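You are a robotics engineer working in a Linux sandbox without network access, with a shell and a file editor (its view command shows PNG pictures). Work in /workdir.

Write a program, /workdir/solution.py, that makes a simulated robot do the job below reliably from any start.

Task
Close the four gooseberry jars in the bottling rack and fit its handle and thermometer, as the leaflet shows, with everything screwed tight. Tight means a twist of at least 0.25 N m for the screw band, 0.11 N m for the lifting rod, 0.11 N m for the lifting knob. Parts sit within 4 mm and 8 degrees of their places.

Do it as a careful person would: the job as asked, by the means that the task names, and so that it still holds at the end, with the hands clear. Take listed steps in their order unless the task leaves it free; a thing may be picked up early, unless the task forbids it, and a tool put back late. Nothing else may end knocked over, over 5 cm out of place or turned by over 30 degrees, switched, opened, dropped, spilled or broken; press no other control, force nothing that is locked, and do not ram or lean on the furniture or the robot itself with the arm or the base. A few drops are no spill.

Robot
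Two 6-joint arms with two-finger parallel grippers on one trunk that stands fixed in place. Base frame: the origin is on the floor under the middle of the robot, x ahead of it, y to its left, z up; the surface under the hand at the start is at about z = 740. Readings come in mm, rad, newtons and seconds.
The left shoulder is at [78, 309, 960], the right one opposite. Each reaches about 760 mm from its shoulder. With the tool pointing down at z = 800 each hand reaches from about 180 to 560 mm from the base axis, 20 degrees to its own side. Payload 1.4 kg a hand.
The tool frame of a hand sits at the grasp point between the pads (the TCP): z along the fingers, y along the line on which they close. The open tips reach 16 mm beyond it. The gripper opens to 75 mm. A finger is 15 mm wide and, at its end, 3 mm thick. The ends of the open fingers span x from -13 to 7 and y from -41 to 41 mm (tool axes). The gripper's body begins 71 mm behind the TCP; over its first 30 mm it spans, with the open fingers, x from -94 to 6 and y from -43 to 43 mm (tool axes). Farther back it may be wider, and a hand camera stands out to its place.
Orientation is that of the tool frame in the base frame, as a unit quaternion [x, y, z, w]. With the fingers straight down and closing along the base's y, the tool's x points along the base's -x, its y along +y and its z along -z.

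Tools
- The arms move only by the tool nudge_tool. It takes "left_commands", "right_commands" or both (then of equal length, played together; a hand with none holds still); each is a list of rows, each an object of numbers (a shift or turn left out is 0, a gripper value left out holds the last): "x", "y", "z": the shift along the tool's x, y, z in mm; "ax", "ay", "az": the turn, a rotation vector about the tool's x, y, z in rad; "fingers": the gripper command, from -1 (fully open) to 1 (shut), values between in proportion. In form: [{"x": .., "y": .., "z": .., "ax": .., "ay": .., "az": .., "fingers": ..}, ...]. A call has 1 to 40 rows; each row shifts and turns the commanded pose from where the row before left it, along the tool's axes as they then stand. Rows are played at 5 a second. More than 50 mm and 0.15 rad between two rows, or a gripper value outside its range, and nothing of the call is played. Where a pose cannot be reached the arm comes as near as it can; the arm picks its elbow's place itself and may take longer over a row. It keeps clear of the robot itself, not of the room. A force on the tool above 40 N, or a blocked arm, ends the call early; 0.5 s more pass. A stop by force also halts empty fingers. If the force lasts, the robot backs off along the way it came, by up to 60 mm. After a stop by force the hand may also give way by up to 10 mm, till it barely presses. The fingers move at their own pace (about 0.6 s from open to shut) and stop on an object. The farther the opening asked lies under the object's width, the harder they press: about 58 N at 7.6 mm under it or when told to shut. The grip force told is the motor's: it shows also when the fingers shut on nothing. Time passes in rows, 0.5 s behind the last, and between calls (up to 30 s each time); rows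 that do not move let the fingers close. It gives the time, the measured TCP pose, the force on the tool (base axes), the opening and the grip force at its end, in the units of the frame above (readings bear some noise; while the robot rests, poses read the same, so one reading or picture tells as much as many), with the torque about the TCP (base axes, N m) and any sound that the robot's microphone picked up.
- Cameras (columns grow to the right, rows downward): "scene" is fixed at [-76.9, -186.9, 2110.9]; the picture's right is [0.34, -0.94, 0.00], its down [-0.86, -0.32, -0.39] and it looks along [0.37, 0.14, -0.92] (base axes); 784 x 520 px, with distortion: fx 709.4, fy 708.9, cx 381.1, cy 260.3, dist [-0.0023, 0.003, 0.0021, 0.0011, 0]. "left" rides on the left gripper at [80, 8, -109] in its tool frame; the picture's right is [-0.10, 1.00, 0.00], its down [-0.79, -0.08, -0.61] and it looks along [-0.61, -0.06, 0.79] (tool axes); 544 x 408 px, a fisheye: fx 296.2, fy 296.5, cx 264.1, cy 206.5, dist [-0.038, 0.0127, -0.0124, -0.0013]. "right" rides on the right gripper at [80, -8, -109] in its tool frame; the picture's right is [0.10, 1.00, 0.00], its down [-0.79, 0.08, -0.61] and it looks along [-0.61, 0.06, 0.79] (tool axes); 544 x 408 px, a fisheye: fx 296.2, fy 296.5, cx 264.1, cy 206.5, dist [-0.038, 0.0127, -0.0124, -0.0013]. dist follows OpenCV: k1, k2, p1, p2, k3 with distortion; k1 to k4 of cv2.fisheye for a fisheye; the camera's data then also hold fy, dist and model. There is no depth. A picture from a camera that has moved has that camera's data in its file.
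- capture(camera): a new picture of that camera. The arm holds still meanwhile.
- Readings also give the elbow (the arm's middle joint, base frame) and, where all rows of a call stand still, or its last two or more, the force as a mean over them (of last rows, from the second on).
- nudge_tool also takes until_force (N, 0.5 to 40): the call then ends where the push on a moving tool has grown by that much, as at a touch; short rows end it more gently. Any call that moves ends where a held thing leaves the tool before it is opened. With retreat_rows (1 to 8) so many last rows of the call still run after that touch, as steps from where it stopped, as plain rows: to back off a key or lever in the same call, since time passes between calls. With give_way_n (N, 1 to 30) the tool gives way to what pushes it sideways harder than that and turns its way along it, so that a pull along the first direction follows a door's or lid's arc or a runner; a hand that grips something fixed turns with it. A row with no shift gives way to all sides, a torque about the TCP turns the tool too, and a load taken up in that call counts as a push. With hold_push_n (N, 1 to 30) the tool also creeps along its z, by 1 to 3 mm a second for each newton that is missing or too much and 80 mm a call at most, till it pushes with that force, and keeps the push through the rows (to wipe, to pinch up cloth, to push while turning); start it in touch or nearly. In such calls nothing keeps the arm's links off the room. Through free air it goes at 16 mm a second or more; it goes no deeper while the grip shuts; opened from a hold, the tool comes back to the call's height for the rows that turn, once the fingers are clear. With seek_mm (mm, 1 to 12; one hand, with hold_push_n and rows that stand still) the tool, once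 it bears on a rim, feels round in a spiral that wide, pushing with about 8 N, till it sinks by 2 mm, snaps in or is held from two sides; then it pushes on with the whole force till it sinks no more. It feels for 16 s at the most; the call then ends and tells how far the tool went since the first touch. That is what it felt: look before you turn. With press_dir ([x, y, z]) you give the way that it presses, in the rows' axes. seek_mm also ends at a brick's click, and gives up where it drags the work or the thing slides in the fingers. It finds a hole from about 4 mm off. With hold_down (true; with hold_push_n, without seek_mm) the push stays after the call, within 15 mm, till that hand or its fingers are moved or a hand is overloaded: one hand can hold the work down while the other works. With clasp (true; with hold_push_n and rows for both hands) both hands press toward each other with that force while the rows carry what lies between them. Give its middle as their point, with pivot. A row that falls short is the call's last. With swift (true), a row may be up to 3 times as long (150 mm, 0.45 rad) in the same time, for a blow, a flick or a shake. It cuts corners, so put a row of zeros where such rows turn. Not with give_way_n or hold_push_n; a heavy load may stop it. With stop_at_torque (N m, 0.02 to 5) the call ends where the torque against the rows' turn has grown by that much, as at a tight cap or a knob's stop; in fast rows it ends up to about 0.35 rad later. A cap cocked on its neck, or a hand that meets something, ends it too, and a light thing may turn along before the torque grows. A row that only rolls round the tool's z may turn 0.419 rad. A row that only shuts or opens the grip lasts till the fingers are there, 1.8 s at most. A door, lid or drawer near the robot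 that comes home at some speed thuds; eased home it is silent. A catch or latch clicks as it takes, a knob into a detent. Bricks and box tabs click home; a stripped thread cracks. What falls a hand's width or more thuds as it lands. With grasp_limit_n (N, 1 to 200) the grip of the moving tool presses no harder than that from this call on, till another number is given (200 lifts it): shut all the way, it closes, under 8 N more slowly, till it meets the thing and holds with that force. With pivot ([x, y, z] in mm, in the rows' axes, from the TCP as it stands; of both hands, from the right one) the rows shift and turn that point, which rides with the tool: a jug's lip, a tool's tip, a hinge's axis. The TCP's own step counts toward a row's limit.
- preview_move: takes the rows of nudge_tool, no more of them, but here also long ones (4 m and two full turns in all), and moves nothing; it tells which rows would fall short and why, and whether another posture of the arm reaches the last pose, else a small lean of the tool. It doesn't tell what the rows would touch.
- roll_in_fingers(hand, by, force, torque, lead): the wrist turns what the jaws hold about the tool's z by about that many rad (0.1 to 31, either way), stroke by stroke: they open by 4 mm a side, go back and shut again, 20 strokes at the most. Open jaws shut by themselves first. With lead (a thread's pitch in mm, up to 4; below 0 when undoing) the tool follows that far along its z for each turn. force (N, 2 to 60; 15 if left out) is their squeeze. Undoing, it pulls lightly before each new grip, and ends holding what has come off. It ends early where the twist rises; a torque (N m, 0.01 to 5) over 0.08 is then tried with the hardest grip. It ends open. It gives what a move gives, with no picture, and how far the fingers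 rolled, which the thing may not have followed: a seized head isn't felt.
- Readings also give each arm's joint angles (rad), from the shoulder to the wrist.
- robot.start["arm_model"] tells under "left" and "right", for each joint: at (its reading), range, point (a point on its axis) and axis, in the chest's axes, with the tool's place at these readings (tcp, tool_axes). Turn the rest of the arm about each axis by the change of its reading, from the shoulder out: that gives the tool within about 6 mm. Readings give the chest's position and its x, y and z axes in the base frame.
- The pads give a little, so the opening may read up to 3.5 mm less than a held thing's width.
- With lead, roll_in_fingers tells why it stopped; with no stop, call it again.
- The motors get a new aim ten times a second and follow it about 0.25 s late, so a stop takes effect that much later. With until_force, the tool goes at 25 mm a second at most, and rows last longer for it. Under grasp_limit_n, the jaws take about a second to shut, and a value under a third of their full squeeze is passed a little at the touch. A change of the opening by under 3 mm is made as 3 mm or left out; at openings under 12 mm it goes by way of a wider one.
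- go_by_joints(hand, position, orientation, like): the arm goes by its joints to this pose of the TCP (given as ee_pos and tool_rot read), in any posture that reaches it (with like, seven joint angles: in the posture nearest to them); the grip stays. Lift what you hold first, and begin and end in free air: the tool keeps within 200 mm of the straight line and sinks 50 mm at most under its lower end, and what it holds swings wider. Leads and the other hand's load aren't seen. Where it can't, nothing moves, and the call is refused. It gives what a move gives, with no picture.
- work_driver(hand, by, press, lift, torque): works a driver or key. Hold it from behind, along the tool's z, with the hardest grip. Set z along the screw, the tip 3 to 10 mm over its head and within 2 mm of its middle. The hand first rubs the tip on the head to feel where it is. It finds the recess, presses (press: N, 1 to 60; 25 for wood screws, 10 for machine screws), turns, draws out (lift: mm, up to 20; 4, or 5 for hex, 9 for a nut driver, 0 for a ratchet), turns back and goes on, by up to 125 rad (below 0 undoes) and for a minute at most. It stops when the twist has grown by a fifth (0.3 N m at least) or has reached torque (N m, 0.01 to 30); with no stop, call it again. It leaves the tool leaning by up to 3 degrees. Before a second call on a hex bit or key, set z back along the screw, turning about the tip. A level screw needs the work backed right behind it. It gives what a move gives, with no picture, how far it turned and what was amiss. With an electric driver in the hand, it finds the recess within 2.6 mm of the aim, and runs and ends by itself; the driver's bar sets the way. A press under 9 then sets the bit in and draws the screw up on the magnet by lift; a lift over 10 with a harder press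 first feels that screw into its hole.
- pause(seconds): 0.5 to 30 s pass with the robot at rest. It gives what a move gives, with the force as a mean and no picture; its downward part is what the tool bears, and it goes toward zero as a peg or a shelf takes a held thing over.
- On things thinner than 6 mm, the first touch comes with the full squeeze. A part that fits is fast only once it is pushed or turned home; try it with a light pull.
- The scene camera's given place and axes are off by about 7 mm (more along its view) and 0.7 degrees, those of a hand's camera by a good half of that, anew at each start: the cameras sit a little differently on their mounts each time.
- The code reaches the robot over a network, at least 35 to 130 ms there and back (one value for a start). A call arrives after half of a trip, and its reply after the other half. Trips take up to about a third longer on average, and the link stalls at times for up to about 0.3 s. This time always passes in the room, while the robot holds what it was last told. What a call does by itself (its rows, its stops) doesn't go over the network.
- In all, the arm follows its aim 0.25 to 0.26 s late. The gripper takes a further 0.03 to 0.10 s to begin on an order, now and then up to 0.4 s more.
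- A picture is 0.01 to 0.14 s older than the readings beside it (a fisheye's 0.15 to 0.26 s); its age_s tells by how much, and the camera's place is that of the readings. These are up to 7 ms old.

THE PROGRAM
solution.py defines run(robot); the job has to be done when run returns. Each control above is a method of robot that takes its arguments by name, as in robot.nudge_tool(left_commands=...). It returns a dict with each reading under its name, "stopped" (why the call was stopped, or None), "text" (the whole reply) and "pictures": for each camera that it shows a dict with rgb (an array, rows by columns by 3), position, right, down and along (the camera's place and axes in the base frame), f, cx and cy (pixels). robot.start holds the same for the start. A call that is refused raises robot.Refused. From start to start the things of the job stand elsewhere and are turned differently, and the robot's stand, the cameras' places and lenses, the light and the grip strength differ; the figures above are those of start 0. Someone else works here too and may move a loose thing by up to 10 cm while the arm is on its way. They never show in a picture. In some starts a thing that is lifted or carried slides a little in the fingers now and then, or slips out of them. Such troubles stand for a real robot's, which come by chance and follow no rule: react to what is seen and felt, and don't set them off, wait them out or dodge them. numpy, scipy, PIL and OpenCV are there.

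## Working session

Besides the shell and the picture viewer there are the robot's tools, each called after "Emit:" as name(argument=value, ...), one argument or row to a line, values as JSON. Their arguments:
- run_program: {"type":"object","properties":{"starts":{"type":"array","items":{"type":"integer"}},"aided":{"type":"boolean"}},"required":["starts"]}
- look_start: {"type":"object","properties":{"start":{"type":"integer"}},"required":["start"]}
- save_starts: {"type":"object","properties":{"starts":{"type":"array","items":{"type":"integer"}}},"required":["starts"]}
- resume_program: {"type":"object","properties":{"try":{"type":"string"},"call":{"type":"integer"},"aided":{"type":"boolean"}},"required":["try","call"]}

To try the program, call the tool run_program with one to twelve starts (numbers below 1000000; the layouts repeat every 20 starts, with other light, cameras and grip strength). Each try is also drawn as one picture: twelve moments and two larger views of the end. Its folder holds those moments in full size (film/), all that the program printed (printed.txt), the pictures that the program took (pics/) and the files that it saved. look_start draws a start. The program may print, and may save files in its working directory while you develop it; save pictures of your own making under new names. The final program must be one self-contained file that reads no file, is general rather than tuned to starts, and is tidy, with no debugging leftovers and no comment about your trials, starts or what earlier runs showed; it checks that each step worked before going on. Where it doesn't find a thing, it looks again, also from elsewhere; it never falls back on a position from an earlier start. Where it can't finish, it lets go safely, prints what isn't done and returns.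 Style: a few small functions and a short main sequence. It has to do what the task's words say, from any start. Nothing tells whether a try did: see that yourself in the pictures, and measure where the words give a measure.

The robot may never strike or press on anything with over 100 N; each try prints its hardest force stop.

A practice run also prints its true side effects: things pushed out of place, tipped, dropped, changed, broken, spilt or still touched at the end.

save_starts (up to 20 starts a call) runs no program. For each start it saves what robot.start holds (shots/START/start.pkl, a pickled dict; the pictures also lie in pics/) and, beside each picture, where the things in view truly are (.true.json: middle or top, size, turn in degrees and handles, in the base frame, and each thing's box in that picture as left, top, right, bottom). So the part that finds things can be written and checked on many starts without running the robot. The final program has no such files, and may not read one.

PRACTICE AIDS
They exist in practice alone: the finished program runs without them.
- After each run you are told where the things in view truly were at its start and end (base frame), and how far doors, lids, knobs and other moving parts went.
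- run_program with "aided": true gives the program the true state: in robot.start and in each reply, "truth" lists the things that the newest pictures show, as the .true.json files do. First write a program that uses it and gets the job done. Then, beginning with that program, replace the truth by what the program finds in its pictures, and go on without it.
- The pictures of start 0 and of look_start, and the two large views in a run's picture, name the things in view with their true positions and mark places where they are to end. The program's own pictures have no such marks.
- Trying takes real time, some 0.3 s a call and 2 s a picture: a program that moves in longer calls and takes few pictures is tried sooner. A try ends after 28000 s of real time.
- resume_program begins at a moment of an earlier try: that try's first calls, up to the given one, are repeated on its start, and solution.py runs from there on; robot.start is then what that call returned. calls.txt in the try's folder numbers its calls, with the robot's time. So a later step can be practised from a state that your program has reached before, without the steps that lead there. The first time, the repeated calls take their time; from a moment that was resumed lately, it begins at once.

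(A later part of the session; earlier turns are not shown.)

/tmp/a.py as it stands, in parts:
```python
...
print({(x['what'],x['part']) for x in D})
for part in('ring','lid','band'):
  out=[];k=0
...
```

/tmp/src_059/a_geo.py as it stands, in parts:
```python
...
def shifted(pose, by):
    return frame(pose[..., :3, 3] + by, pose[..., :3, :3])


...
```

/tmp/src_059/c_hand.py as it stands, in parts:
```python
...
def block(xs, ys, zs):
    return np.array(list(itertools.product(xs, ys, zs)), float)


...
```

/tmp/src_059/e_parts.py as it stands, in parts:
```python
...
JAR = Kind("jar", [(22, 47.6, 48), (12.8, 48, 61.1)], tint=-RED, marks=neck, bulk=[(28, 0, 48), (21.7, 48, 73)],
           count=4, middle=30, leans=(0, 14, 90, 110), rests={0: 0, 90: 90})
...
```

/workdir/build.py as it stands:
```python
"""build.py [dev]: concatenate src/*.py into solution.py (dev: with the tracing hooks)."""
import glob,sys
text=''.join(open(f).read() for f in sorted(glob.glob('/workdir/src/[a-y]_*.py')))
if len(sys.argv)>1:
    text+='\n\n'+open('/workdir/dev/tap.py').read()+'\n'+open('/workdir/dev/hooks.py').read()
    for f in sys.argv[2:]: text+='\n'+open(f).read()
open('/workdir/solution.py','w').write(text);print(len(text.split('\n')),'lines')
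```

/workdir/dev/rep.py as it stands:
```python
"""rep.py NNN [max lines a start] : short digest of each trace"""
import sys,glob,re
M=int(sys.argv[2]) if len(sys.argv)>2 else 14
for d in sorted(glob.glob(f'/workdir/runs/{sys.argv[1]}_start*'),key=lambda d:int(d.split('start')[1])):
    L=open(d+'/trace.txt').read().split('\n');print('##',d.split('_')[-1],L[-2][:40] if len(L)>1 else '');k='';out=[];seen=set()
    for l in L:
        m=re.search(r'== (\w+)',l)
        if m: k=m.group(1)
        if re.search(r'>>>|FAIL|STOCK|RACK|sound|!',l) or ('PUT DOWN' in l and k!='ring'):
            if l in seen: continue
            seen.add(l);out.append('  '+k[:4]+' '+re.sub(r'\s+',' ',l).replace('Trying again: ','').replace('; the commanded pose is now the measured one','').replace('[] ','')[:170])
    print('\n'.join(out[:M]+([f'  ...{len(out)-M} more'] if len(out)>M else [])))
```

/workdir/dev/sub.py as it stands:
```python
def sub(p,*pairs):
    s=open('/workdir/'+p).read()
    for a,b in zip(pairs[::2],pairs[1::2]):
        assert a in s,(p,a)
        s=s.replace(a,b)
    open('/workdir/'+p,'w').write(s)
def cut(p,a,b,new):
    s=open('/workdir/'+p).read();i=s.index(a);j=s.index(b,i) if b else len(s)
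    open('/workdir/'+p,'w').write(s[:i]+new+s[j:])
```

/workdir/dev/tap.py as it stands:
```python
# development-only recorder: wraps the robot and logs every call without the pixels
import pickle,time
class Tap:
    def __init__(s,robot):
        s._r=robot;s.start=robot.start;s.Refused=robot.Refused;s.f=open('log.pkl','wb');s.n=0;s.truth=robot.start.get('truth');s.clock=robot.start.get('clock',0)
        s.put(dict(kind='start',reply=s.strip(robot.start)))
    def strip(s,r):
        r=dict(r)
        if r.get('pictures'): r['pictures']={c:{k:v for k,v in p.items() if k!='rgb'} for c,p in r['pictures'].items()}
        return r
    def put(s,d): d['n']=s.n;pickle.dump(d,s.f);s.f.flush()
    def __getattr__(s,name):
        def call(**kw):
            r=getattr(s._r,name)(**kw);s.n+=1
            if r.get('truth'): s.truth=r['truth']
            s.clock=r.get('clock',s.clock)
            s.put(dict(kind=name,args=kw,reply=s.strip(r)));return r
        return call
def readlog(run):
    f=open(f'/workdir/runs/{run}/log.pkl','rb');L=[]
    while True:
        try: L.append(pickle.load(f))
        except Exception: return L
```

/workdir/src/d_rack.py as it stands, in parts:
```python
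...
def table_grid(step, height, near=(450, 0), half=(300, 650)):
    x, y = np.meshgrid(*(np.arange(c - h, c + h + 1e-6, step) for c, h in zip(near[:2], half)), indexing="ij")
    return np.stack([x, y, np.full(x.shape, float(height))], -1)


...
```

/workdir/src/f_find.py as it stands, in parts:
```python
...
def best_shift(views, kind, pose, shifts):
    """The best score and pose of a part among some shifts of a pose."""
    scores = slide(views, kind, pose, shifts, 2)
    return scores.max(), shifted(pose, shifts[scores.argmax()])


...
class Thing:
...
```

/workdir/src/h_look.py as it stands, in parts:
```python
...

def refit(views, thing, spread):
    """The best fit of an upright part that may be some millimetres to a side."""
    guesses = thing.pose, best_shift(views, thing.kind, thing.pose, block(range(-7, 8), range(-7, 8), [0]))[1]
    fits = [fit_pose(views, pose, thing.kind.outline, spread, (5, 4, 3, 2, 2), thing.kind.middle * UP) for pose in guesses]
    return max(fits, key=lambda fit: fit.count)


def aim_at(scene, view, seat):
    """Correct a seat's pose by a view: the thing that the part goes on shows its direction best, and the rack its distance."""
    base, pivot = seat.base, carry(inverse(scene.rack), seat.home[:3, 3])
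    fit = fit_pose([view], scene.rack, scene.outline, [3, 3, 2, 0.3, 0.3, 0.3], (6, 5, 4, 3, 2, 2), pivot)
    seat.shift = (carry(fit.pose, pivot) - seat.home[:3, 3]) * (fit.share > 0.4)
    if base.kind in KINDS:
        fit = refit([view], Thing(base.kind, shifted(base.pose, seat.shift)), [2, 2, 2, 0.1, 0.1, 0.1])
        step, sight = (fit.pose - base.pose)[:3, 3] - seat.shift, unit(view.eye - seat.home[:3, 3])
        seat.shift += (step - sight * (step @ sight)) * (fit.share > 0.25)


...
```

```bash
cd /workdir; sed -i "s/^for part in('ring','lid','band'):/for part in('ring',):/; s/^        out.append(\(.*\))$/        out.append(\1)\n        if abs(out[-1][0])>1.4: print(x['run'][-2:],x['n'],out[-1],A@seat.shift[:2],seat.shift[2].round(1),f'p{180-lean(v.tool):.0f} e{v.angles[2]:.2f}',H[0]['tilt']);Z.append(drawn(v,JAR,shifted(P,seat.shift),60,400).dots(carry(LP,RING.outline(carry(inverse(LP),v.eye)).points),(0,255,255),.8).text(out[-1]))/" /tmp/a.py; echo "show(Z,4)" >> /tmp/a.py; dev/py /tmp/a.py
```

```text
{('aim', 'rod'), ('aim', 'jar'), ('aim', 'knob'), ('seated', 'ring'), ('aim', 'ring'), ('aim', 'thermometer'), ('aim', 'band'), ('aim', 'lid')}
31 551 [-1.7  0.9 -1.3] [ 0.5 -0.8] -1.0 p4 e0.91 1
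34 279 [1.6 0.9 1.6] [-0.7 -0.4] 0.4 p20 e0.79 1
34 411 [ 4.  -0.2  0.1] [2.6 0.2] -0.9 p3 e0.88 2
36 432 [-2.5  0.7 -2.9] [-1.  -0.3] 0.4 p5 e1.28 4
ring 37 [0.19, 0.25, 0.73] [1.05, 0.68, 0.93] [4.  1.7 2.9] 820.065668401108
```

View /tmp/m.png

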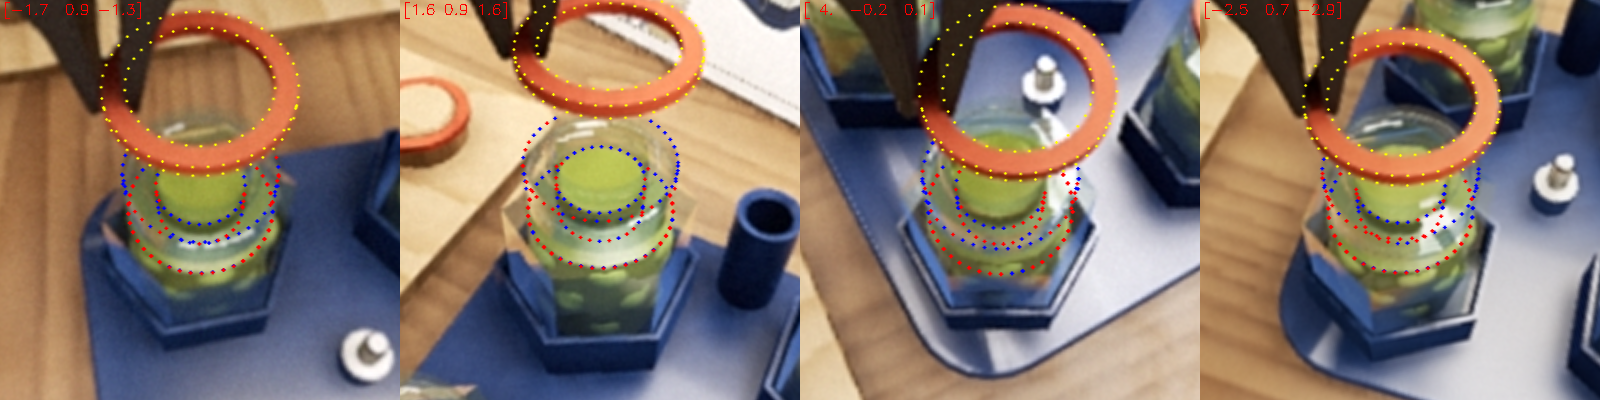

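```bash
cd /workdir; cat > /tmp/e.py <<'E'
from sub import *
sub('src/h_look.py','''        fit = refit([view], Thing(base.kind, shifted(base.pose, seat.shift)), [2, 2, 2, 0.1, 0.1, 0.1])
''','''        doubt = 1 if base.kind is JAR else 2  # glass shows only faintly
        fit = refit([view], Thing(base.kind, shifted(base.pose, seat.shift)), [doubt] * 3 + [0.1] * 3, 7 * (doubt - 1))
''','def refit(views, thing, spread):','def refit(views, thing, spread, reach=7):',
'''    guesses = thing.pose, best_shift(views, thing.kind, thing.pose, block(range(-7, 8), range(-7, 8), [0]))[1]
''','''    guesses = thing.pose, best_shift(views, thing.kind, thing.pose, table_grid(1, 0, (0, 0), (reach, reach)).reshape(-1, 3))[1]
''')
E
dev/py /tmp/e.py; dev/py /tmp/a.py
```

```text
{('aim', 'ring'), ('aim', 'knob'), ('aim', 'lid'), ('aim', 'rod'), ('aim', 'thermometer'), ('aim', 'band'), ('aim', 'jar'), ('seated', 'ring')}
22 617 [ 1.4 -0.2  0.7] [ 0.7 -0.3] 1.6 p1 e1.40 1
31 551 [-1.7  0.9 -1.3] [ 0.5 -0.8] -1.0 p4 e0.91 1
34 279 [1.6 0.9 1.6] [-0.7 -0.3] 0.4 p20 e0.79 1
36 432 [-2.6  0.7 -2.9] [-1.1 -0.3] 0.4 p5 e1.28 4
ring 37 [0.14, 0.29, 0.75] [0.88, 0.7, 0.94] [2.6 1.8 2.9] 820.0490035203659
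```

```bash
cd /workdir; python build.py dev; cp -r src /tmp/src_060
```

```text
2085 lines
```

Emit:
run_program(
  starts=[20,22,34,53,21,23,28,32,37,39],
  aided=true,
)

```text
start 20: the program ran to its end; ended at 2246 s after 1208 calls; force stops 0; side effects: none; picture: runs/060_start20/film.png
truly, at the start (base frame, mm): bottling rack middle [437.0, -76.0, 765.0], turned -94.0 degrees; gooseberry jar middle [324.0, -470.0, 776.0], turned 68.0 degrees; rubber ring middle [285.0, 85.0, 764.0], turned -90.0 degrees; glass lid middle [255.0, 27.0, 752.0], turned 80.0 degrees; gooseberry jar middle [611.0, -277.0, 776.0], turned 149.0 degrees; rubber ring middle [360.0, 85.0, 764.0], turned -90.0 degrees; glass lid middle [360.0, 160.0, 761.0], turned -90.0 degrees; gooseberry jar middle [527.0, -476.0, 776.0], turned 65.0 degrees; rubber ring middle [435.0, 85.0, 764.0], turned -90.0 degrees; glass lid middle [435.0, 160.0, 761.0], turned -90.0 degrees; gooseberry jar middle [249.0, -190.0, 776.0], turned -98.0 degrees; rubber ring middle [510.0, 85.0, 764.0], turned -90.0 degrees; glass lid middle [380.0, 293.0, 752.0], turned -110.0 degrees; bottling thermometer middle [510.0, 235.0, 821.0], turned -90.0 degrees; screw band middle [257.0, -346.0, 760.0], turned -45.0 degrees; screw band middle [360.0, -383.0, 760.0], turned -90.0 degrees
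truly, at the end (base frame, mm): bottling rack middle [438.0, -77.0, 765.0], turned -94.0 degrees; gooseberry jar middle [481.0, -127.0, 784.0], turned 147.0 degrees; rubber ring middle [480.0, -127.0, 820.0], turned -117.0 degrees; glass lid middle [481.0, -127.0, 824.0], turned 35.0 degrees; gooseberry jar middle [393.0, -27.0, 784.0], turned -152.0 degrees; rubber ring middle [487.0, -32.0, 820.0], turned -57.0 degrees; glass lid middle [386.0, -122.0, 824.0], turned -129.0 degrees; gooseberry jar middle [487.0, -32.0, 784.0], turned -155.0 degrees; rubber ring middle [387.0, -122.0, 820.0], turned -108.0 degrees; glass lid middle [488.0, -31.0, 824.0], turned -108.0 degrees; gooseberry jar middle [387.0, -121.0, 784.0], turned -153.0 degrees; rubber ring middle [393.0, -27.0, 820.0], turned -130.0 degrees; glass lid middle [393.0, -27.0, 824.0], turned -177.0 degrees; bottling thermometer middle [514.0, -81.0, 819.0], turned -138.0 degrees; screw band middle [393.0, -27.0, 817.0], turned -141.0 degrees; screw band middle [487.0, -32.0, 817.0], turned 121.0 degrees

start 22: the program ran to its end; ended at 2722 s after 1764 calls; force stops 0; side effects: none; picture: runs/060_start22/film.png
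truly, at the start (base frame, mm): bottling rack middle [492.0, -180.0, 765.0], turned -99.0 degrees; gooseberry jar middle [388.0, -350.0, 786.0], turned -111.0 degrees; rubber ring middle [385.0, -15.0, 764.0], turned -90.0 degrees; glass lid middle [512.0, 145.0, 761.0], turned 94.0 degrees; gooseberry jar middle [370.0, -576.0, 776.0], turned -171.0 degrees; rubber ring middle [460.0, -15.0, 764.0], turned -90.0 degrees; glass lid middle [460.0, 60.0, 761.0], turned -90.0 degrees; gooseberry jar middle [594.0, -266.0, 766.0], turned -89.0 degrees; rubber ring middle [535.0, -15.0, 764.0], turned -90.0 degrees; glass lid middle [535.0, 60.0, 761.0], turned -90.0 degrees; gooseberry jar middle [569.0, -549.0, 776.0], turned 118.0 degrees; rubber ring middle [610.0, -15.0, 764.0], turned -90.0 degrees; glass lid middle [532.0, 222.0, 751.0], turned 162.0 degrees; bottling thermometer middle [610.0, 135.0, 821.0], turned -90.0 degrees; screw band middle [385.0, -480.0, 760.0], turned -87.0 degrees; screw band middle [465.0, -476.0, 760.0], turned -87.0 degrees
truly, at the end (base frame, mm): bottling rack middle [492.0, -180.0, 765.0], turned -99.0 degrees; gooseberry jar middle [532.0, -234.0, 784.0], turned -100.0 degrees; rubber ring middle [532.0, -233.0, 820.0], turned 10.0 degrees; glass lid middle [452.0, -127.0, 824.0], turned -106.0 degrees; gooseberry jar middle [545.0, -140.0, 784.0], turned -100.0 degrees; glass lid middle [532.0, -234.0, 824.0], turned -95.0 degrees; gooseberry jar middle [439.0, -221.0, 784.0], turned 81.0 degrees; rubber ring middle [439.0, -221.0, 820.0], turned -127.0 degrees; glass lid middle [544.0, -140.0, 824.0], turned -110.0 degrees; gooseberry jar middle [452.0, -127.0, 784.0], turned -158.0 degrees; rubber ring middle [452.0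, -127.0, 820.0], turned -137.0 degrees; glass lid middle [438.0, -221.0, 824.0], turned 103.0 degrees; bottling thermometer middle [567.0, -192.0, 819.0], turned -116.0 degrees; screw band middle [439.0, -221.0, 817.0], turned 116.0 degrees; screw band middle [532.0, -234.0, 817.0], turned 113.0 degrees; screw band middle [545.0, -140.0, 817.0], turned 116.0 degrees

start 34: the program ran to its end; ended at 2433 s after 1580 calls; force stops 0; side effects: none; picture: runs/060_start34/film.png
truly, at the start (base frame, mm): bottling rack middle [536.0, -171.0, 765.0], turned -87.0 degrees; gooseberry jar middle [419.0, -378.0, 786.0], turned -46.0 degrees; rubber ring middle [385.0, -15.0, 764.0], turned -90.0 degrees; glass lid middle [390.0, 192.0, 755.0], turned 163.0 degrees; gooseberry jar middle [370.0, -186.0, 776.0], turned -176.0 degrees; rubber ring middle [460.0, -15.0, 764.0], turned -90.0 degrees; glass lid middle [460.0, 60.0, 761.0], turned -90.0 degrees; gooseberry jar middle [552.0, -407.0, 786.0], turned 178.0 degrees; rubber ring middle [535.0, -15.0, 764.0], turned -90.0 degrees; glass lid middle [535.0, 60.0, 761.0], turned -90.0 degrees; gooseberry jar middle [636.0, -351.0, 786.0], turned -45.0 degrees; rubber ring middle [610.0, -15.0, 764.0], turned -90.0 degrees; glass lid middle [513.0, 213.0, 751.0], turned 94.0 degrees; bottling thermometer middle [610.0, 135.0, 821.0], turned -90.0 degrees; screw band middle [376.0, -544.0, 757.0], turned -152.0 degrees; screw band middle [460.0, -483.0, 760.0], turned -90.0 degrees
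truly, at the end (base frame, mm): bottling rack middle [536.0, -171.0, 765.0], turned -87.0 degrees; gooseberry jar middle [581.0, -120.0, 784.0], turned -27.0 degrees; glass lid middle [492.0, -221.0, 824.0], turned 42.0 degrees; gooseberry jar middle [491.0, -221.0, 784.0], turned 153.0 degrees; glass lid middle [584.0, -214.0, 824.0], turned -86.0 degrees; gooseberry jar middle [585.0, -214.0, 784.0], turned -87.0 degrees; glass lid middle [582.0, -120.0, 824.0], turned -110.0 degrees; gooseberry jar middle [487.0, -125.0, 784.0], turned -27.0 degrees; rubber ring middle [486.0, -125.0, 820.0], turned -121.0 degrees; glass lid middle [486.0, -125.0, 824.0], turned 57.0 degrees; bottling thermometer middle [611.0, -167.0, 819.0], turned -117.0 degrees; screw band middle [585.0, -214.0, 817.0], turned 92.0 degrees; screw band middle [491.0, -221.0, 817.0], turned 118.0 degrees; screw band middle [581.0, -120.0, 817.0], turned 119.0 degrees; screw band middle [487.0, -125.0, 817.0], turned 126.0 degrees; lifting rod middle [606.0, -150.0, 773.0], turned -57.0 degrees

start 53: the program ran to its end; ended at 2567 s after 1698 calls; force stops 0; side effects: none; picture: runs/060_start53/film.png
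truly, at the start (base frame, mm): bottling rack middle [458.0, -62.0, 765.0], turned -90.0 degrees; gooseberry jar middle [375.0, -257.0, 786.0], turned -99.0 degrees; rubber ring middle [335.0, 135.0, 764.0], turned -90.0 degrees; glass lid middle [281.0, 301.0, 752.0], turned -100.0 degrees; gooseberry jar middle [584.0, -226.0, 786.0], turned -9.0 degrees; rubber ring middle [410.0, 135.0, 764.0], turned -90.0 degrees; glass lid middle [410.0, 210.0, 761.0], turned -90.0 degrees; gooseberry jar middle [604.0, -128.0, 776.0], turned 164.0 degrees; rubber ring middle [485.0, 135.0, 764.0], turned -90.0 degrees; glass lid middle [485.0, 210.0, 761.0], turned -90.0 degrees; gooseberry jar middle [299.0, -162.0, 776.0], turned 87.0 degrees; rubber ring middle [560.0, 135.0, 764.0], turned -90.0 degrees; glass lid middle [500.0, 377.0, 751.0], turned -165.0 degrees; bottling thermometer middle [560.0, 285.0, 821.0], turned -90.0 degrees; screw band middle [386.0, -421.0, 750.0], turned 176.0 degrees; screw band middle [410.0, -333.0, 760.0], turned -90.0 degrees
truly, at the end (base frame, mm): bottling rack middle [458.0, -62.0, 765.0], turned -91.0 degrees; gooseberry jar middle [503.0, -108.0, 784.0], turned -30.0 degrees; rubber ring middle [503.0, -109.0, 820.0], turned -151.0 degrees; glass lid middle [412.0, -15.0, 824.0], turned -150.0 degrees; gooseberry jar middle [505.0, -15.0, 784.0], turned 26.0 degrees; rubber ring middle [504.0, -15.0, 820.0], turned -55.0 degrees; glass lid middle [410.0, -108.0, 824.0], turned -114.0 degrees; gooseberry jar middle [411.0, -15.0, 784.0], turned -152.0 degrees; rubber ring middle [410.0, -109.0, 820.0], turned -141.0 degrees; glass lid middle [503.0, -109.0, 824.0], turned -120.0 degrees; gooseberry jar middle [410.0,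 -108.0, 784.0], turned 29.0 degrees; rubber ring middle [412.0, -14.0, 820.0], turned -113.0 degrees; glass lid middle [504.0, -16.0, 824.0], turned 150.0 degrees; bottling thermometer middle [534.0, -63.0, 819.0], turned -128.0 degrees; screw band middle [505.0, -15.0, 817.0], turned 39.0 degrees; screw band middle [411.0, -15.0, 817.0], turned 123.0 degrees

start 21: the program ran to its end; ended at 2178 s after 1255 calls; force stops 0; side effects: none; picture: runs/060_start21/film.png
truly, at the start (base frame, mm): bottling rack middle [434.0, -58.0, 765.0], turned -98.0 degrees; gooseberry jar middle [262.0, -171.0, 782.0], turned -166.0 degrees; rubber ring middle [285.0, 135.0, 764.0], turned -90.0 degrees; glass lid middle [318.0, 343.0, 752.0], turned 130.0 degrees; gooseberry jar middle [353.0, -240.0, 786.0], turned -104.0 degrees; rubber ring middle [360.0, 135.0, 764.0], turned -90.0 degrees; glass lid middle [360.0, 210.0, 761.0], turned -90.0 degrees; gooseberry jar middle [433.0, -239.0, 786.0], turned -70.0 degrees; rubber ring middle [435.0, 135.0, 764.0], turned -90.0 degrees; glass lid middle [435.0, 210.0, 761.0], turned -90.0 degrees; gooseberry jar middle [599.0, -204.0, 776.0], turned -85.0 degrees; rubber ring middle [510.0, 135.0, 764.0], turned -90.0 degrees; glass lid middle [568.0, 129.0, 752.0], turned 2.0 degrees; bottling thermometer middle [510.0, 285.0, 821.0], turned -90.0 degrees; screw band middle [244.0, -272.0, 760.0], turned -175.0 degrees; screw band middle [353.0, -336.0, 760.0], turned -90.0 degrees
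truly, at the end (base frame, mm): bottling rack middle [434.0, -58.0, 765.0], turned -98.0 degrees; gooseberry jar middle [488.0, -18.0, 784.0], turned -157.0 degrees; rubber ring middle [475.0, -112.0, 820.0], turned -128.0 degrees; glass lid middle [394.0, -6.0, 824.0], turned 54.0 degrees; gooseberry jar middle [381.0, -99.0, 784.0], turned -97.0 degrees; rubber ring middle [489.0, -18.0, 820.0], turned -105.0 degrees; glass lid middle [382.0, -99.0, 824.0], turned -128.0 degrees; gooseberry jar middle [474.0, -112.0, 784.0], turned -38.0 degrees; rubber ring middle [381.0, -99.0, 820.0], turned -139.0 degrees; glass lid middle [489.0, -19.0, 824.0], turned -114.0 degrees; gooseberry jar middle [394.0, -5.0, 784.0], turned -35.0 degrees; rubber ring middle [394.0, -5.0, 820.0], turned -160.0 degrees; glass lid middle [475.0, -111.0, 824.0], turned -27.0 degrees; bottling thermometer middle [510.0, -68.0, 819.0], turned -128.0 degrees; screw band middle [394.0, -5.0, 817.0], turned -34.0 degrees; screw band middle [488.0, -18.0, 817.0], turned 120.0 degrees

start 23: the program ran to its end; ended at 2040 s after 1138 calls; force stops 1, the hardest at 40 N; side effects: none; picture: runs/060_start23/film.png
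truly, at the start (base frame, mm): bottling rack middle [470.0, -125.0, 765.0], turned -92.0 degrees; gooseberry jar middle [302.0, -300.0, 786.0], turned 66.0 degrees; rubber ring middle [335.0, 35.0, 764.0], turned -90.0 degrees; glass lid middle [598.0, 103.0, 761.0], turned 141.0 degrees; gooseberry jar middle [310.0, -195.0, 776.0], turned -134.0 degrees; rubber ring middle [410.0, 35.0, 764.0], turned -90.0 degrees; glass lid middle [410.0, 110.0, 761.0], turned -90.0 degrees; gooseberry jar middle [299.0, -416.0, 786.0], turned -8.0 degrees; rubber ring middle [485.0, 35.0, 764.0], turned -90.0 degrees; glass lid middle [485.0, 110.0, 761.0], turned -90.0 degrees; gooseberry jar middle [316.0, -523.0, 776.0], turned -48.0 degrees; rubber ring middle [560.0, 35.0, 764.0], turned -90.0 degrees; glass lid middle [548.0, 244.0, 754.0], turned -95.0 degrees; bottling thermometer middle [560.0, 185.0, 821.0], turned -90.0 degrees; screw band middle [389.0, -355.0, 760.0], turned -147.0 degrees; screw band middle [410.0, -433.0, 760.0], turned -90.0 degrees
truly, at the end (base frame, mm): bottling rack middle [469.0, -125.0, 765.0], turned -92.0 degrees; gooseberry jar middle [514.0, -174.0, 784.0], turned 146.0 degrees; rubber ring middle [514.0, -174.0, 820.0], turned -142.0 degrees; glass lid middle [420.0, -172.0, 824.0], turned 91.0 degrees; gooseberry jar middle [420.0, -171.0, 784.0], turned -153.0 degrees; rubber ring middle [518.0, -80.0, 820.0], turned -82.0 degrees; glass lid middle [513.0, -173.0, 824.0], turned -94.0 degrees; gooseberry jar middle [425.0, -77.0, 784.0], turned 27.0 degrees; rubber ring middle [420.0, -171.0, 820.0], turned -120.0 degrees; glass lid middle [519.0, -80.0, 824.0], turned -104.0 degrees; gooseberry jar middle [518.0, -80.0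, 784.0], turned 91.0 degrees; rubber ring middle [425.0, -77.0, 820.0], turned -100.0 degrees; glass lid middle [425.0, -78.0, 824.0], turned 180.0 degrees; bottling thermometer middle [545.0, -129.0, 819.0], turned -115.0 degrees; screw band middle [518.0, -80.0, 817.0], turned 65.0 degrees; screw band middle [514.0, -174.0, 817.0], turned 119.0 degrees

start 28: the program ran to its end; ended at 2388 s after 1529 calls; force stops 0; side effects: none; picture: runs/060_start28/film.png
truly, at the start (base frame, mm): bottling rack middle [432.0, -98.0, 765.0], turned -89.0 degrees; gooseberry jar middle [384.0, -282.0, 786.0], turned -96.0 degrees; rubber ring middle [285.0, 85.0, 764.0], turned -90.0 degrees; glass lid middle [453.0, 244.0, 761.0], turned 148.0 degrees; gooseberry jar middle [468.0, -476.0, 776.0], turned 79.0 degrees; rubber ring middle [360.0, 85.0, 764.0], turned -90.0 degrees; glass lid middle [360.0, 160.0, 761.0], turned -90.0 degrees; gooseberry jar middle [274.0, -167.0, 776.0], turned 7.0 degrees; rubber ring middle [435.0, 85.0, 764.0], turned -90.0 degrees; glass lid middle [435.0, 160.0, 761.0], turned -90.0 degrees; gooseberry jar middle [586.0, -275.0, 781.0], turned -118.0 degrees; rubber ring middle [510.0, 85.0, 764.0], turned -90.0 degrees; glass lid middle [441.0, 316.0, 751.0], turned 85.0 degrees; bottling thermometer middle [510.0, 235.0, 821.0], turned -90.0 degrees; screw band middle [294.0, -461.0, 750.0], turned 43.0 degrees; screw band middle [360.0, -381.0, 760.0], turned -90.0 degrees
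truly, at the end (base frame, mm): bottling rack middle [432.0, -98.0, 765.0], turned -89.0 degrees; gooseberry jar middle [479.0, -144.0, 784.0], turned -29.0 degrees; rubber ring middle [479.0, -144.0, 820.0], turned -125.0 degrees; glass lid middle [386.0, -53.0, 824.0], turned 117.0 degrees; gooseberry jar middle [478.0, -51.0, 784.0], turned 149.0 degrees; rubber ring middle [478.0, -52.0, 820.0], turned -104.0 degrees; glass lid middle [478.0, -145.0, 824.0], turned -103.0 degrees; gooseberry jar middle [386.0, -147.0, 784.0], turned -30.0 degrees; rubber ring middle [386.0, -147.0, 820.0], turned -111.0 degrees; glass lid middle [386.0, -147.0, 824.0], turned -149.0 degrees; gooseberry jar middle [385.0, -53.0, 784.0], turned -31.0 degrees; rubber ring middle [385.0, -52.0, 820.0], turned -72.0 degrees; glass lid middle [478.0, -52.0, 824.0], turned 47.0 degrees; bottling thermometer middle [508.0, -98.0, 819.0], turned -127.0 degrees; screw band middle [385.0, -53.0, 817.0], turned -85.0 degrees; screw band middle [386.0, -147.0, 817.0], turned 118.0 degrees

start 32: the program ran to its end; ended at 2492 s after 1283 calls; force stops 0; side effects: none; picture: runs/060_start32/film.png
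truly, at the start (base frame, mm): bottling rack middle [424.0, -96.0, 765.0], turned -89.0 degrees; gooseberry jar middle [249.0, -369.0, 786.0], turned 12.0 degrees; rubber ring middle [282.0, 134.0, 764.0], turned -94.0 degrees; glass lid middle [275.0, 256.0, 761.0], turned 145.0 degrees; gooseberry jar middle [247.0, -203.0, 781.0], turned 97.0 degrees; rubber ring middle [357.0, 129.0, 764.0], turned -94.0 degrees; glass lid middle [362.0, 204.0, 761.0], turned -94.0 degrees; gooseberry jar middle [326.0, -276.0, 786.0], turned 9.0 degrees; rubber ring middle [432.0, 124.0, 764.0], turned -94.0 degrees; glass lid middle [437.0, 199.0, 761.0], turned -94.0 degrees; gooseberry jar middle [571.0, -312.0, 782.0], turned 2.0 degrees; rubber ring middle [507.0, 119.0, 764.0], turned -94.0 degrees; glass lid middle [438.0, 293.0, 761.0], turned 151.0 degrees; bottling thermometer middle [517.0, 268.0, 821.0], turned -94.0 degrees; screw band middle [272.0, -129.0, 750.0], turned 27.0 degrees; screw band middle [354.0, -377.0, 760.0], turned -93.0 degrees
truly, at the end (base frame, mm): bottling rack middle [398.0, -57.0, 765.0], turned -95.0 degrees; gooseberry jar middle [347.0, -100.0, 784.0], turned 22.0 degrees; rubber ring middle [355.0, -7.0, 820.0], turned -113.0 degrees; glass lid middle [355.0, -6.0, 824.0], turned 79.0 degrees; gooseberry jar middle [449.0, -14.0, 784.0], turned 83.0 degrees; rubber ring middle [348.0, -100.0, 820.0], turned -56.0 degrees; glass lid middle [450.0, -14.0, 824.0], turned -123.0 degrees; gooseberry jar middle [441.0, -107.0, 784.0], turned 26.0 degrees; rubber ring middle [449.0, -14.0, 820.0], turned -159.0 degrees; glass lid middle [442.0, -106.0, 824.0], turned -129.0 degrees; gooseberry jar middle [355.0, -7.0, 784.0], turned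 86.0 degrees; rubber ring middle [441.0, -107.0, 820.0], turned -130.0 degrees; glass lid middle [347.0, -100.0, 824.0], turned 59.0 degrees; bottling thermometer middle [474.0, -62.0, 819.0], turned -129.0 degrees; screw band middle [355.0, -7.0, 817.0], turned -126.0 degrees; screw band middle [347.0, -100.0, 817.0], turned 122.0 degrees

start 37: the program ran to its end; ended at 2099 s after 1134 calls; force stops 0; side effects: none; picture: runs/060_start37/film.png
truly, at the start (base frame, mm): bottling rack middle [394.0, 22.0, 765.0], turned -89.0 degrees; gooseberry jar middle [256.0, -375.0, 776.0], turned 160.0 degrees; rubber ring middle [285.0, 185.0, 764.0], turned -90.0 degrees; glass lid middle [251.0, 1.0, 751.0], turned 3.0 degrees; gooseberry jar middle [551.0, -88.0, 776.0], turned -90.0 degrees; rubber ring middle [360.0, 185.0, 764.0], turned -90.0 degrees; glass lid middle [360.0, 260.0, 761.0], turned -90.0 degrees; gooseberry jar middle [601.0, -336.0, 776.0], turned -56.0 degrees; rubber ring middle [435.0, 185.0, 764.0], turned -90.0 degrees; glass lid middle [435.0, 260.0, 761.0], turned -90.0 degrees; gooseberry jar middle [491.0, -365.0, 776.0], turned 117.0 degrees; rubber ring middle [510.0, 185.0, 764.0], turned -90.0 degrees; glass lid middle [601.0, 374.0, 751.0], turned 52.0 degrees; bottling thermometer middle [510.0, 335.0, 821.0], turned -90.0 degrees; screw band middle [273.0, -118.0, 756.0], turned -115.0 degrees; screw band middle [360.0, -283.0, 760.0], turned -90.0 degrees
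truly, at the end (base frame, mm): bottling rack middle [394.0, 22.0, 765.0], turned -89.0 degrees; gooseberry jar middle [348.0, -26.0, 784.0], turned -91.0 degrees; glass lid middle [442.0, -23.0, 824.0], turned -32.0 degrees; gooseberry jar middle [439.0, 70.0, 784.0], turned -31.0 degrees; rubber ring middle [348.0, -26.0, 820.0], turned -112.0 degrees; glass lid middle [348.0, -26.0, 824.0], turned -137.0 degrees; gooseberry jar middle [346.0, 68.0, 784.0], turned 29.0 degrees; rubber ring middle [439.0, 69.0, 820.0], turned -174.0 degrees; glass lid middle [441.0, 71.0, 824.0], turned -112.0 degrees; gooseberry jar middle [442.0, -23.0, 784.0], turned -151.0 degrees; rubber ring middle [442.0, -23.0, 820.0], turned -125.0 degrees; glass lid middle [347.0, 68.0, 824.0], turned 15.0 degrees; bottling thermometer middle [470.0, 25.0, 819.0], turned -127.0 degrees; screw band middle [439.0, 70.0, 817.0], turned 32.0 degrees; screw band middle [442.0, -23.0, 817.0], turned 104.0 degrees; screw band middle [348.0, -26.0, 817.0], turned 125.0 degrees

start 39: the program ran to its end; ended at 2118 s after 1194 calls; force stops 1, the hardest at 41 N; side effects: none; picture: runs/060_start39/film.png
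truly, at the start (base frame, mm): bottling rack middle [469.0, 61.0, 765.0], turned -93.0 degrees; gooseberry jar middle [579.0, -326.0, 776.0], turned 82.0 degrees; rubber ring middle [335.0, 235.0, 764.0], turned -90.0 degrees; glass lid middle [320.0, 337.0, 761.0], turned 41.0 degrees; gooseberry jar middle [298.0, -317.0, 776.0], turned 13.0 degrees; rubber ring middle [410.0, 235.0, 764.0], turned -90.0 degrees; glass lid middle [410.0, 310.0, 761.0], turned -90.0 degrees; gooseberry jar middle [305.0, 24.0, 776.0], turned 140.0 degrees; rubber ring middle [485.0, 235.0, 764.0], turned -90.0 degrees; glass lid middle [485.0, 310.0, 761.0], turned -90.0 degrees; gooseberry jar middle [626.0, -131.0, 782.0], turned -80.0 degrees; rubber ring middle [560.0, 235.0, 764.0], turned -90.0 degrees; glass lid middle [469.0, 422.0, 761.0], turned -169.0 degrees; bottling thermometer middle [560.0, 385.0, 821.0], turned -90.0 degrees; screw band middle [527.0, -163.0, 760.0], turned 98.0 degrees; screw band middle [410.0, -233.0, 760.0], turned -90.0 degrees
truly, at the end (base frame, mm): bottling rack middle [469.0, 61.0, 765.0], turned -93.0 degrees; gooseberry jar middle [513.0, 12.0, 784.0], turned 146.0 degrees; rubber ring middle [514.0, 11.0, 820.0], turned -39.0 degrees; glass lid middle [419.0, 16.0, 824.0], turned 32.0 degrees; gooseberry jar middle [419.0, 16.0, 784.0], turned 25.0 degrees; rubber ring middle [518.0, 104.0, 820.0], turned -77.0 degrees; glass lid middle [519.0, 104.0, 824.0], turned -116.0 degrees; gooseberry jar middle [519.0, 104.0, 784.0], turned -156.0 degrees; rubber ring middle [419.0, 16.0, 820.0], turned -96.0 degrees; glass lid middle [514.0, 11.0, 824.0], turned -123.0 degrees; gooseberry jar middle [424.0, 109.0, 784.0], turned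 -93.0 degrees; rubber ring middle [424.0, 109.0, 820.0], turned -142.0 degrees; glass lid middle [425.0, 110.0, 824.0], turned 95.0 degrees; bottling thermometer middle [545.0, 57.0, 819.0], turned -131.0 degrees; screw band middle [519.0, 104.0, 817.0], turned -68.0 degrees; screw band middle [419.0, 16.0, 817.0], turned 116.0 degrees
```

```bash
cd /workdir; dev/py dev/rep.py 060 12
```

```text
python3.13: can't open file '/workdir/dev/dev/rep.py': [Errno 2] No such file or directory
```

```bash
cd /workdir; python dev/rep.py 060 12
```

```text
## start20 1208  2246 end cpu 325
  jar  106 235 ! right stopped in row 8 (right hand): the held thing left the tool [ 534.5 -394.5 884.3]
  jar  106 235 >>> the right hand was stopped on its way.
  jar  111 242 inspect FAIL jar [ 537. -395. 781.5] [0.22, array([ 534.7, -373.3, 733.2]), 21] 
  jar  111 242 >>> the jar is not where it was.
  jar  144 282 STOCK jar(459,-467,94)
  jar  166 359 PUT DOWN jar [ 400.2 -302.5 786.1] lean 2
  ring  321 636 >>> the fingers did not get the ring.
  ring  409 805 ! left stopped in row 2 (left hand): the held thing left the tool [435.2 122.2 798.5]
  ring  410 806 >>> the ring has slipped.
  knob 1207 2241 >>> All done.
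## start21 1255  2178 end cpu 235
  ring  321 609 ! left stopped in row 2 (left hand): the held thing left the tool [433. 161.7 799.2]
  ring  322 610 >>> the ring has slipped.
  ring  457 828 >>> the ring does not go over the lip.
  ring  461 835 RACK found [0. 0. 0.][0. 0. 0.] [np.float64(0.35), np.float64(0.98), np.float64(0.32), np.float64(0.3)]
  lid  583 997 >>> the lid does not go in.
  lid  594 1012 PUT DOWN lid [560.1 39.2 752. ] lean 0
  knob 1254 2174 >>> All done.
## start22 1764  2722 end cpu 380
  jar  142 299 PUT DOWN jar [ 363.1 -273.2 768.7] lean 90
  jar  164 367 PUT DOWN jar [ 449.8 -379.8 788.4] lean 3
  lid  541 978 inspect FAIL lid [529.9 223.4 751.5] [0.07, array([525.6, 249.7, 759.4]), 50] 
  lid  541 978 >>> the lid is not where it was.
  lid  573 1013 STOCK lid(563,317,0)
  lid  622 1093 >>> the fingers did not get the lid.
  lid  639 1121 >>> the fingers did not get the lid.
  lid  656 1150 >>> the fingers did not get the lid.
  lid  670 1172 >>> the fingers did not get the lid.
  lid  693 1212 RACK found [ 5.2 -2.7 0. ][ 0. 0. -0.1] [np.float64(0.65), np.float64(0.35), np.float64(0.22), np.float64(0.19)]
  lid  693 1212 >>> the lid cannot be put down as it is held.
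  lid  702 1226 PUT DOWN lid [377.9 141.1 761.1] lean 1
  ...60 more
## start23 1138  2040 end cpu 272
  ring  189 391 >>> the fingers did not get the ring.
  band  568 990 inspect FAIL band [ 411.4 -434.2 764.7] [0.19, array([ 397.4, -433.1, 749.8]), 0] 
  band  568 990 >>> the band is not where it was.
  band  601 1026 STOCK ban(348,-432,0)
  rod  884 1514 >>> the rod is no longer under the hand.
  rod  909 1551 ! right stopped in row 5 (right hand): the force on the tool passed its limit at 40 N (the readings are from after the stop) [ 462.7 -128.2 873.4]
  knob 1137 2035 >>> All done.
## start28 1529  2388 end cpu 388
    63 128 ! right None ["right hand out of reach, approached as far as the arm can: row 13 (row 13: the arm would meet the robot's body; short by 4.0 mm and 0.087 rad)"] [ 
  rod  853 1472 >>> the rod does not seem to sit right.
  rod  857 1478 RACK found [0. 0. 0.][0. 0. 0.] [np.float64(0.39), np.float64(0.98), np.float64(0.41), np.float64(0.29)]
  rod  861 1484 inspect FAIL rod [432.5 -97.7 877.6] [0.0, array([ 468.9, -111.7, 766.6]), 19] 
  rod  861 1484 >>> the rod is not where it was.
  rod  894 1519 STOCK rod(694,-119,9)
  rod  898 1529 inspect FAIL rod [ 694. -119. 845.2] [0.0, array([ 663.2, -109.8, 742.6]), 10] 
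  rod  898 1529 >>> the rod is not where it was.
  rod  931 1566 STOCK rod(703,-167,17)
  rod  935 1576 inspect FAIL rod [ 702.9 -167.1 835.7] [0.1, array([ 641.4, -155.5, 737.4]), 32] 
  rod  935 1576 >>> the rod is not where it was.
  rod  968 1613 STOCK rod(706,-127,21)
  ...49 more
## start32 1283  2492 end cpu 380
  jar  255 461 >>> the jar does not go in.
  jar  264 478 PUT DOWN jar [343.9 4.3 793.4] lean 10
  jar  285 514 RACK found [-25.2 38.3 0. ][ 0. 0. -5.3] [np.float64(0.18), np.float64(0.94), np.float64(0.81), np.float64(0.45)]
  ring  378 704 >>> the fingers did not get the ring.
  ring  441 809 ! right stopped in row 1 (right hand): the held thing left the tool [447.9 -9.2 820.6]
  ring  534 990 >>> the fingers did not get the ring.
  lid  668 1213 ! left stopped in row 7 (left hand): the held thing left the tool [380. 105.7 855.1]
  lid  668 1213 >>> the left hand was stopped on its way.
  lid  673 1221 inspect FAIL lid [381.3 104.6 762.2] [0.0, array([393.7, 91.8, 774.6]), 28] 
  lid  673 1221 >>> the lid is not where it was.
  lid  706 1261 STOCK lid(373,164,19)
  knob 1164 2193 PUT DOWN knob [342.2 404.8 759.8] lean 105
  ...1 more
## start34 1580  2432 end cpu 299
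  ring  254 482 >>> the fingers did not get the ring.
  band  772 1329 >>> the band does not seem to sit right.
  band  776 1336 RACK found [0. 0. 0.][0. 0. 0.] [np.float64(0.34), np.float64(0.89), np.float64(0.39), np.float64(0.34)]
  rod  906 1532 >>> the rod does not seem to sit right.
  rod  910 1539 RACK found [0. 0. 0.][0. 0. 0.] [np.float64(0.33), np.float64(0.96), np.float64(0.36), np.float64(0.36)]
  rod  914 1545 inspect FAIL rod [ 534.2 -172.5 878.5] [0.04, array([ 533.1, -173.4, 745.6]), 6] 
  rod  914 1545 >>> the rod is not where it was.
  rod  947 1583 STOCK rod(346,-112,0)
  rod  951 1595 inspect FAIL rod [ 346.2 -111.8 846.7] [0.09, array([343.4, -82.2, 778.6]), 14] 
  rod  951 1595 >>> the rod is not where it was.
  rod  984 1633 STOCK rod(675,-155,4)
  rod  988 1646 inspect FAIL rod [ 675. -154.8 844.6] [0.0, array([ 683.5, -165.5, 773.9]), 3] 
  ...51 more
## start37 1134  2099 end cpu 318
  jar  123 249 inspect FAIL jar [ 254.2 -372.8 769.3] [0.17, array([ 259.6, -376.4, 735.6]), 2] 
  jar  123 249 >>> the jar is not where it was.
  jar  156 287 STOCK jar(267,-462,0)
  ring  437 823 >>> the fingers did not get the ring.
  ring  441 833 inspect FAIL ring [286.2 185.4 763.9] [0.14, array([287.1, 184.5, 757.4]), 20] truth[293.0, 161.0, 762.0]750.0 y-72.0 t28
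  ring  441 833 >>> the ring is not where it was.
  ring  473 868 STOCK rin(291,163,29)
  lid  642 1142 >>> the lid does not seem to sit right.
  lid  646 1148 RACK found [0. 0. 0.][0. 0. 0.] [np.float64(0.31), np.float64(0.85), np.float64(0.34), np.float64(0.34)]
  knob 1133 2095 >>> All done.
## start39 1194  2118 end cpu 269
  jar  82 203 ! left stopped in row 9 (left hand): the held thing left the tool [415.6 6.2 839.2]
  jar  82 203 >>> the left hand was stopped on its way.
  jar  87 211 RACK found [0. 0. 0.][0. 0. 0.] [np.float64(0.49), np.float64(0.65), np.float64(0.71), np.float64(0.46)]
  jar  91 217 inspect FAIL jar [417.3 4.4 781.5] [0.12, array([442.3, 10.4, 763.4]), 3] 
  jar  91 217 >>> the jar is not where it was.
  jar  124 257 STOCK jar(351,8,12)
  ring  244 475 >>> the fingers did not get the ring.
  ring  282 534 ! left stopped in row 3 (left hand): the force on the tool passed its limit at 41 N (the readings are from after the stop) [304.8 187.3 767.5]
  ring  286 540 >>> the fingers did not get the ring.
  ring  346 646 >>> the fingers did not get the ring.
  ring  427 782 >>> the fingers did not get the ring.
  knob 1193 2114 >>> All done.
## start53 1698  2567 end cpu 335
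  jar  81 191 ! right stopped in row 8 (right hand): the held thing left the tool [ 473. -157. 836.8]
  jar  81 191 >>> the right hand was stopped on its way.
  jar  86 199 inspect FAIL jar [ 473.3 -157.6 780.4] [0.12, array([ 471.8, -143.5, 749.4]), 73] 
  jar  86 199 >>> the jar is not where it was.
  jar  119 239 STOCK jar(447,-201,0)
  lid  557 974 ! left stopped in row 7 (left hand): the held thing left the tool [434.1 138.3 866. ]
  lid  557 974 >>> the left hand was stopped on its way.
  lid  562 983 inspect FAIL lid [435.8 138.4 762.2] [0.14, array([416.3, 148.2, 734. ]), 21] 
  lid  562 983 >>> the lid is not where it was.
  lid  594 1019 STOCK lid(407,197,0)
  rod 1008 1684 >>> the rod does not seem to sit right.
  rod 1012 1690 RACK found [0. 0. 0.][0. 0. 0.] [np.float64(0.35), np.float64(0.97), np.float64(0.33), np.float64(0.4)]
  ...57 more
```

```bash
cd /workdir; for s in 28 34 53 23; do echo "## $s"; awk '/== rod/{p=1} p{print; if (++n>19) exit}' runs/060_start$s/trace.txt | sed -E 's/ +/ /g; s/np.float64//g' | cut -c1-170 | grep -v "RACK\|STOCK\|refine"; done
```

```text
## 28
 815 1412 == rod cpu 216
 819 1420 inspect rod l [359.8 234.3 750. ] lean 0.0 yaw 0 moved [ 0.1 -0.9 0.6] score 0.37 elbow 1.75 1.88 
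 819 1420 leg l hold 0 cost 0.8 to [431.8 -98.4 767. ]
 825 1428 at l pitch 25 [ 0.1 -0.5 0.7][ 0. -0.2 -0. ] F [-0.1 -0.2 1.4]
 827 1429 load w 19.0 pad [-0.2 0.3 9.8] [-0.6 0.3 -0.2][-0.4 0.1 0.2] share 0.70 
 831 1437 load w 19.0 pad [-0.4 0.3 9.9] [-0.2 0. 0.1][ 0. 0.1 -0. ] share 0.64 
 831 1437 rack [ 0.4 1.1 -0.4][0. 0. 0.2] share 0.98 count 59
 831 1437 aim [432.5 -97.7 765.6] [ 0.8 0.7 -1.4] share 0.98
 835 1444 press -2 from [-0.4 2. 7.9] to [ 4.3 -3.7 6.5] F [ 3. -2.1 2.6] w 19.0
 839 1448 press -2 from [-1.7 -0.2 8.5] to [ 1.1 -2. 7.3] F [ 1. -2.2 3.1] w 19.0
 843 1452 press -2 from [ 1.2 -0.7 11.4] to [-0.5 1.1 -2.1] F [-0.7 1. -1.6] w 19.0
 844 1453 press -3 from [-0.5 1.1 -2.1] to [-0.2 0.6 -2.2] F [-0.2 1.5 -1. ] w 19.0
 847 1457 stroke r pitch 5 n 25
 853 1472 seated 0.00 [-0.9 -1.3 0.1] 
 853 1472 strokes 
 853 1472 >>> Trying again: the rod does not seem to sit right.
 861 1484 inspect FAIL rod [432.5 -97.7 877.6] [0.0, array([ 468.9, -111.7, 766.6]), 19] 
## 34
 877 1490 == rod cpu 217
 881 1496 inspect rod r [455.5 126.1 754.2] lean 3.1 yaw 0 moved [-0.4 -4.4 4.4] score 0.25 elbow 1.11 1.04 
 881 1496 leg r hold 0 cost 1.4 to [ 535.9 -173.4 767. ]
 887 1504 at r pitch 35 [ 0.5 0.4 -0.1][-0.3 0.1 0. ] F [ 2. 0.1 -0.3]
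 889 1506 load w 19.2 pad [ 1. -0.1 10.4] [-0.2 -0.1 0.1][ 0. -0. -0.] share 0.60 
 893 1512 load w 19.2 pad [ 1.2 -0.2 10.7] [ 0.2 -0. 0.2][-0. 0.1 0. ] share 0.54 
 893 1512 rack [-1.8 0.7 -0.2][ 0. -0. 0.1] share 0.91 count 21
 893 1512 aim [ 534.2 -172.5 766.5] [-1.7 0.8 -0.5] share 0.91
 897 1518 press -2 from [-3.1 -0.1 8.7] to [-1.2 0.1 -1.9] F [ 0.4 -0.1 -0.7] w 19.2
 898 1519 press -3 from [-1.2 0.1 -1.9] to [-0.6 -0.3 -3.3] F [-1.8 0.3 -0.2] w 19.2
 901 1523 stroke r pitch 15 n 20
 906 1532 seated 0.03 [7.7 3. 0.1] 
 906 1532 strokes 
 906 1532 >>> Trying again: the rod does not seem to sit right.
 914 1545 inspect FAIL rod [ 534.2 -172.5 878.5] [0.04, array([ 533.1, -173.4, 745.6]), 6] 
 914 1545 >>> Trying again: the rod is not where it was.
## 53
 961 1616 == rod cpu 249
 965 1624 inspect rod l [409. 292.7 749.7] lean 0.0 yaw 0 moved [0.8 0.5 1.1] score 0.35 elbow 1.56 1.68 
 965 1624 leg l hold 0 cost 0.8 to [454.5 -54.6 767. ]
 972 1632 at l pitch 25 [ 0.1 -0.4 -1.1][-0.1 0.2 -0.1] F [ 1.6 0. -0.4]
 974 1633 load w 19.3 pad [ 0.3 0.2 10.7] [-0.4 0.2 0.1][ 0.1 0. -0.1] share 0.71 
 978 1641 load w 19.3 pad [ 0. 0.2 10.8] [-0.3 0.1 0.1][-0.1 -0.7 0. ] share 0.65 
 978 1641 rack [ 1.3 1.2 -0.1][-0. 0. 0.3] share 0.99 count 60
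 978 1641 aim [456. -53.6 766.3] [ 1.5 1. -0.7] share 0.99
 982 1647 press -2 from [-0.9 0.9 8.6] to [ 1.2 -0.8 7.7] F [ 1.7 -2. 2.3] w 19.3
 986 1651 press -2 from [ 0.3 1.1 11.1] to [ 2.6 -1.2 7.3] F [ 1.8 -2.6 3.5] w 19.3
 990 1655 press -2 from [0.2 0.8 9.4] to [ 0.5 -2.2 7.2] F [ 0.2 -0.8 3.3] w 19.3
 994 1660 press -2 from [-0.4 0.2 9.9] to [ 1.8 -1.9 7.3] F [ 2.2 -1.7 2.5] w 19.3
 998 1664 press -2 from [-0.1 0.9 10.1] to [ 0.4 -0.1 1.8] F [ 0.3 -0.2 -1.4] w 19.3
 999 1665 press -3 from [ 0.4 -0.1 1.8] to [ 0.8 -0.5 0.5] F [ 0. -0.7 -1. ] w 19.3
1002 1669 stroke r pitch 10 n 22
1008 1684 seated 0.00 [-0.7 -2.1 -0.2] 
1008 1684 strokes 
1008 1684 >>> Trying again: the rod does not seem to sit right.
## 23
 876 1490 == rod cpu 263
 881 1505 inspect rod r [408.8 181.7 754.9] lean 1.0 yaw 0 moved [ 0.1 -3.4 4.7] score 0.31 elbow 1.00 1.18 
 881 1505 leg l hold 0 cost 1.5 to [ 470.3 -125.6 767. ]
 884 1514 >>> Trying again: the rod is no longer under the hand.
 889 1526 inspect rod r [408.2 181.6 757. ] lean 0.8 yaw 0 moved [-1.3 0.3 2.2] score 0.29 elbow 0.99 1.18 
 889 1526 leg r hold 0 cost 1.5 to [ 470.3 -125.6 767. ]
 895 1534 at r pitch 35 [-0.1 0. 0.4][-0.1 -0.1 0.1] F [ 0. -0.6 0.2]
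 897 1536 load w 19.4 pad [-1.7 -0.3 9.1] [ 0.5 -0.3 0.5][ 0.4 -0.2 -0.3] share 0.48 
 901 1541 load w 19.0 pad [-0.9 -0.3 10.2] [0.7 0. 1. ][-0.2 0.1 0.1] share 0.42 
 901 1541 rack [-0.5 0. 0. ][ 0. -0. -0.] share 0.79 count 27
 901 1541 aim [ 469.6 -125.6 767.3] [-0.7 -0. 0.3] share 0.80
 905 1546 press -2 from [-1.5 -1.7 9.8] to [4.2 1.9 8.7] F [-1.5 -1.9 3.8] w 19.0
 909 1551 ! right stopped in row 5 (right hand): the force on the tool passed its limit at 40 N (the readings are from after the stop); the commanded pose is now the meas
 909 1551 press -2 from [ 0.5 0.6 11.6] to [-0.8 -0.6 2.2] F [-0.1 0.4 -0.6] w 19.0
 912 1555 stroke r pitch 10 n 20
 914 1559 seated 0.35 [-0.6 -1.9 0.1] 
```

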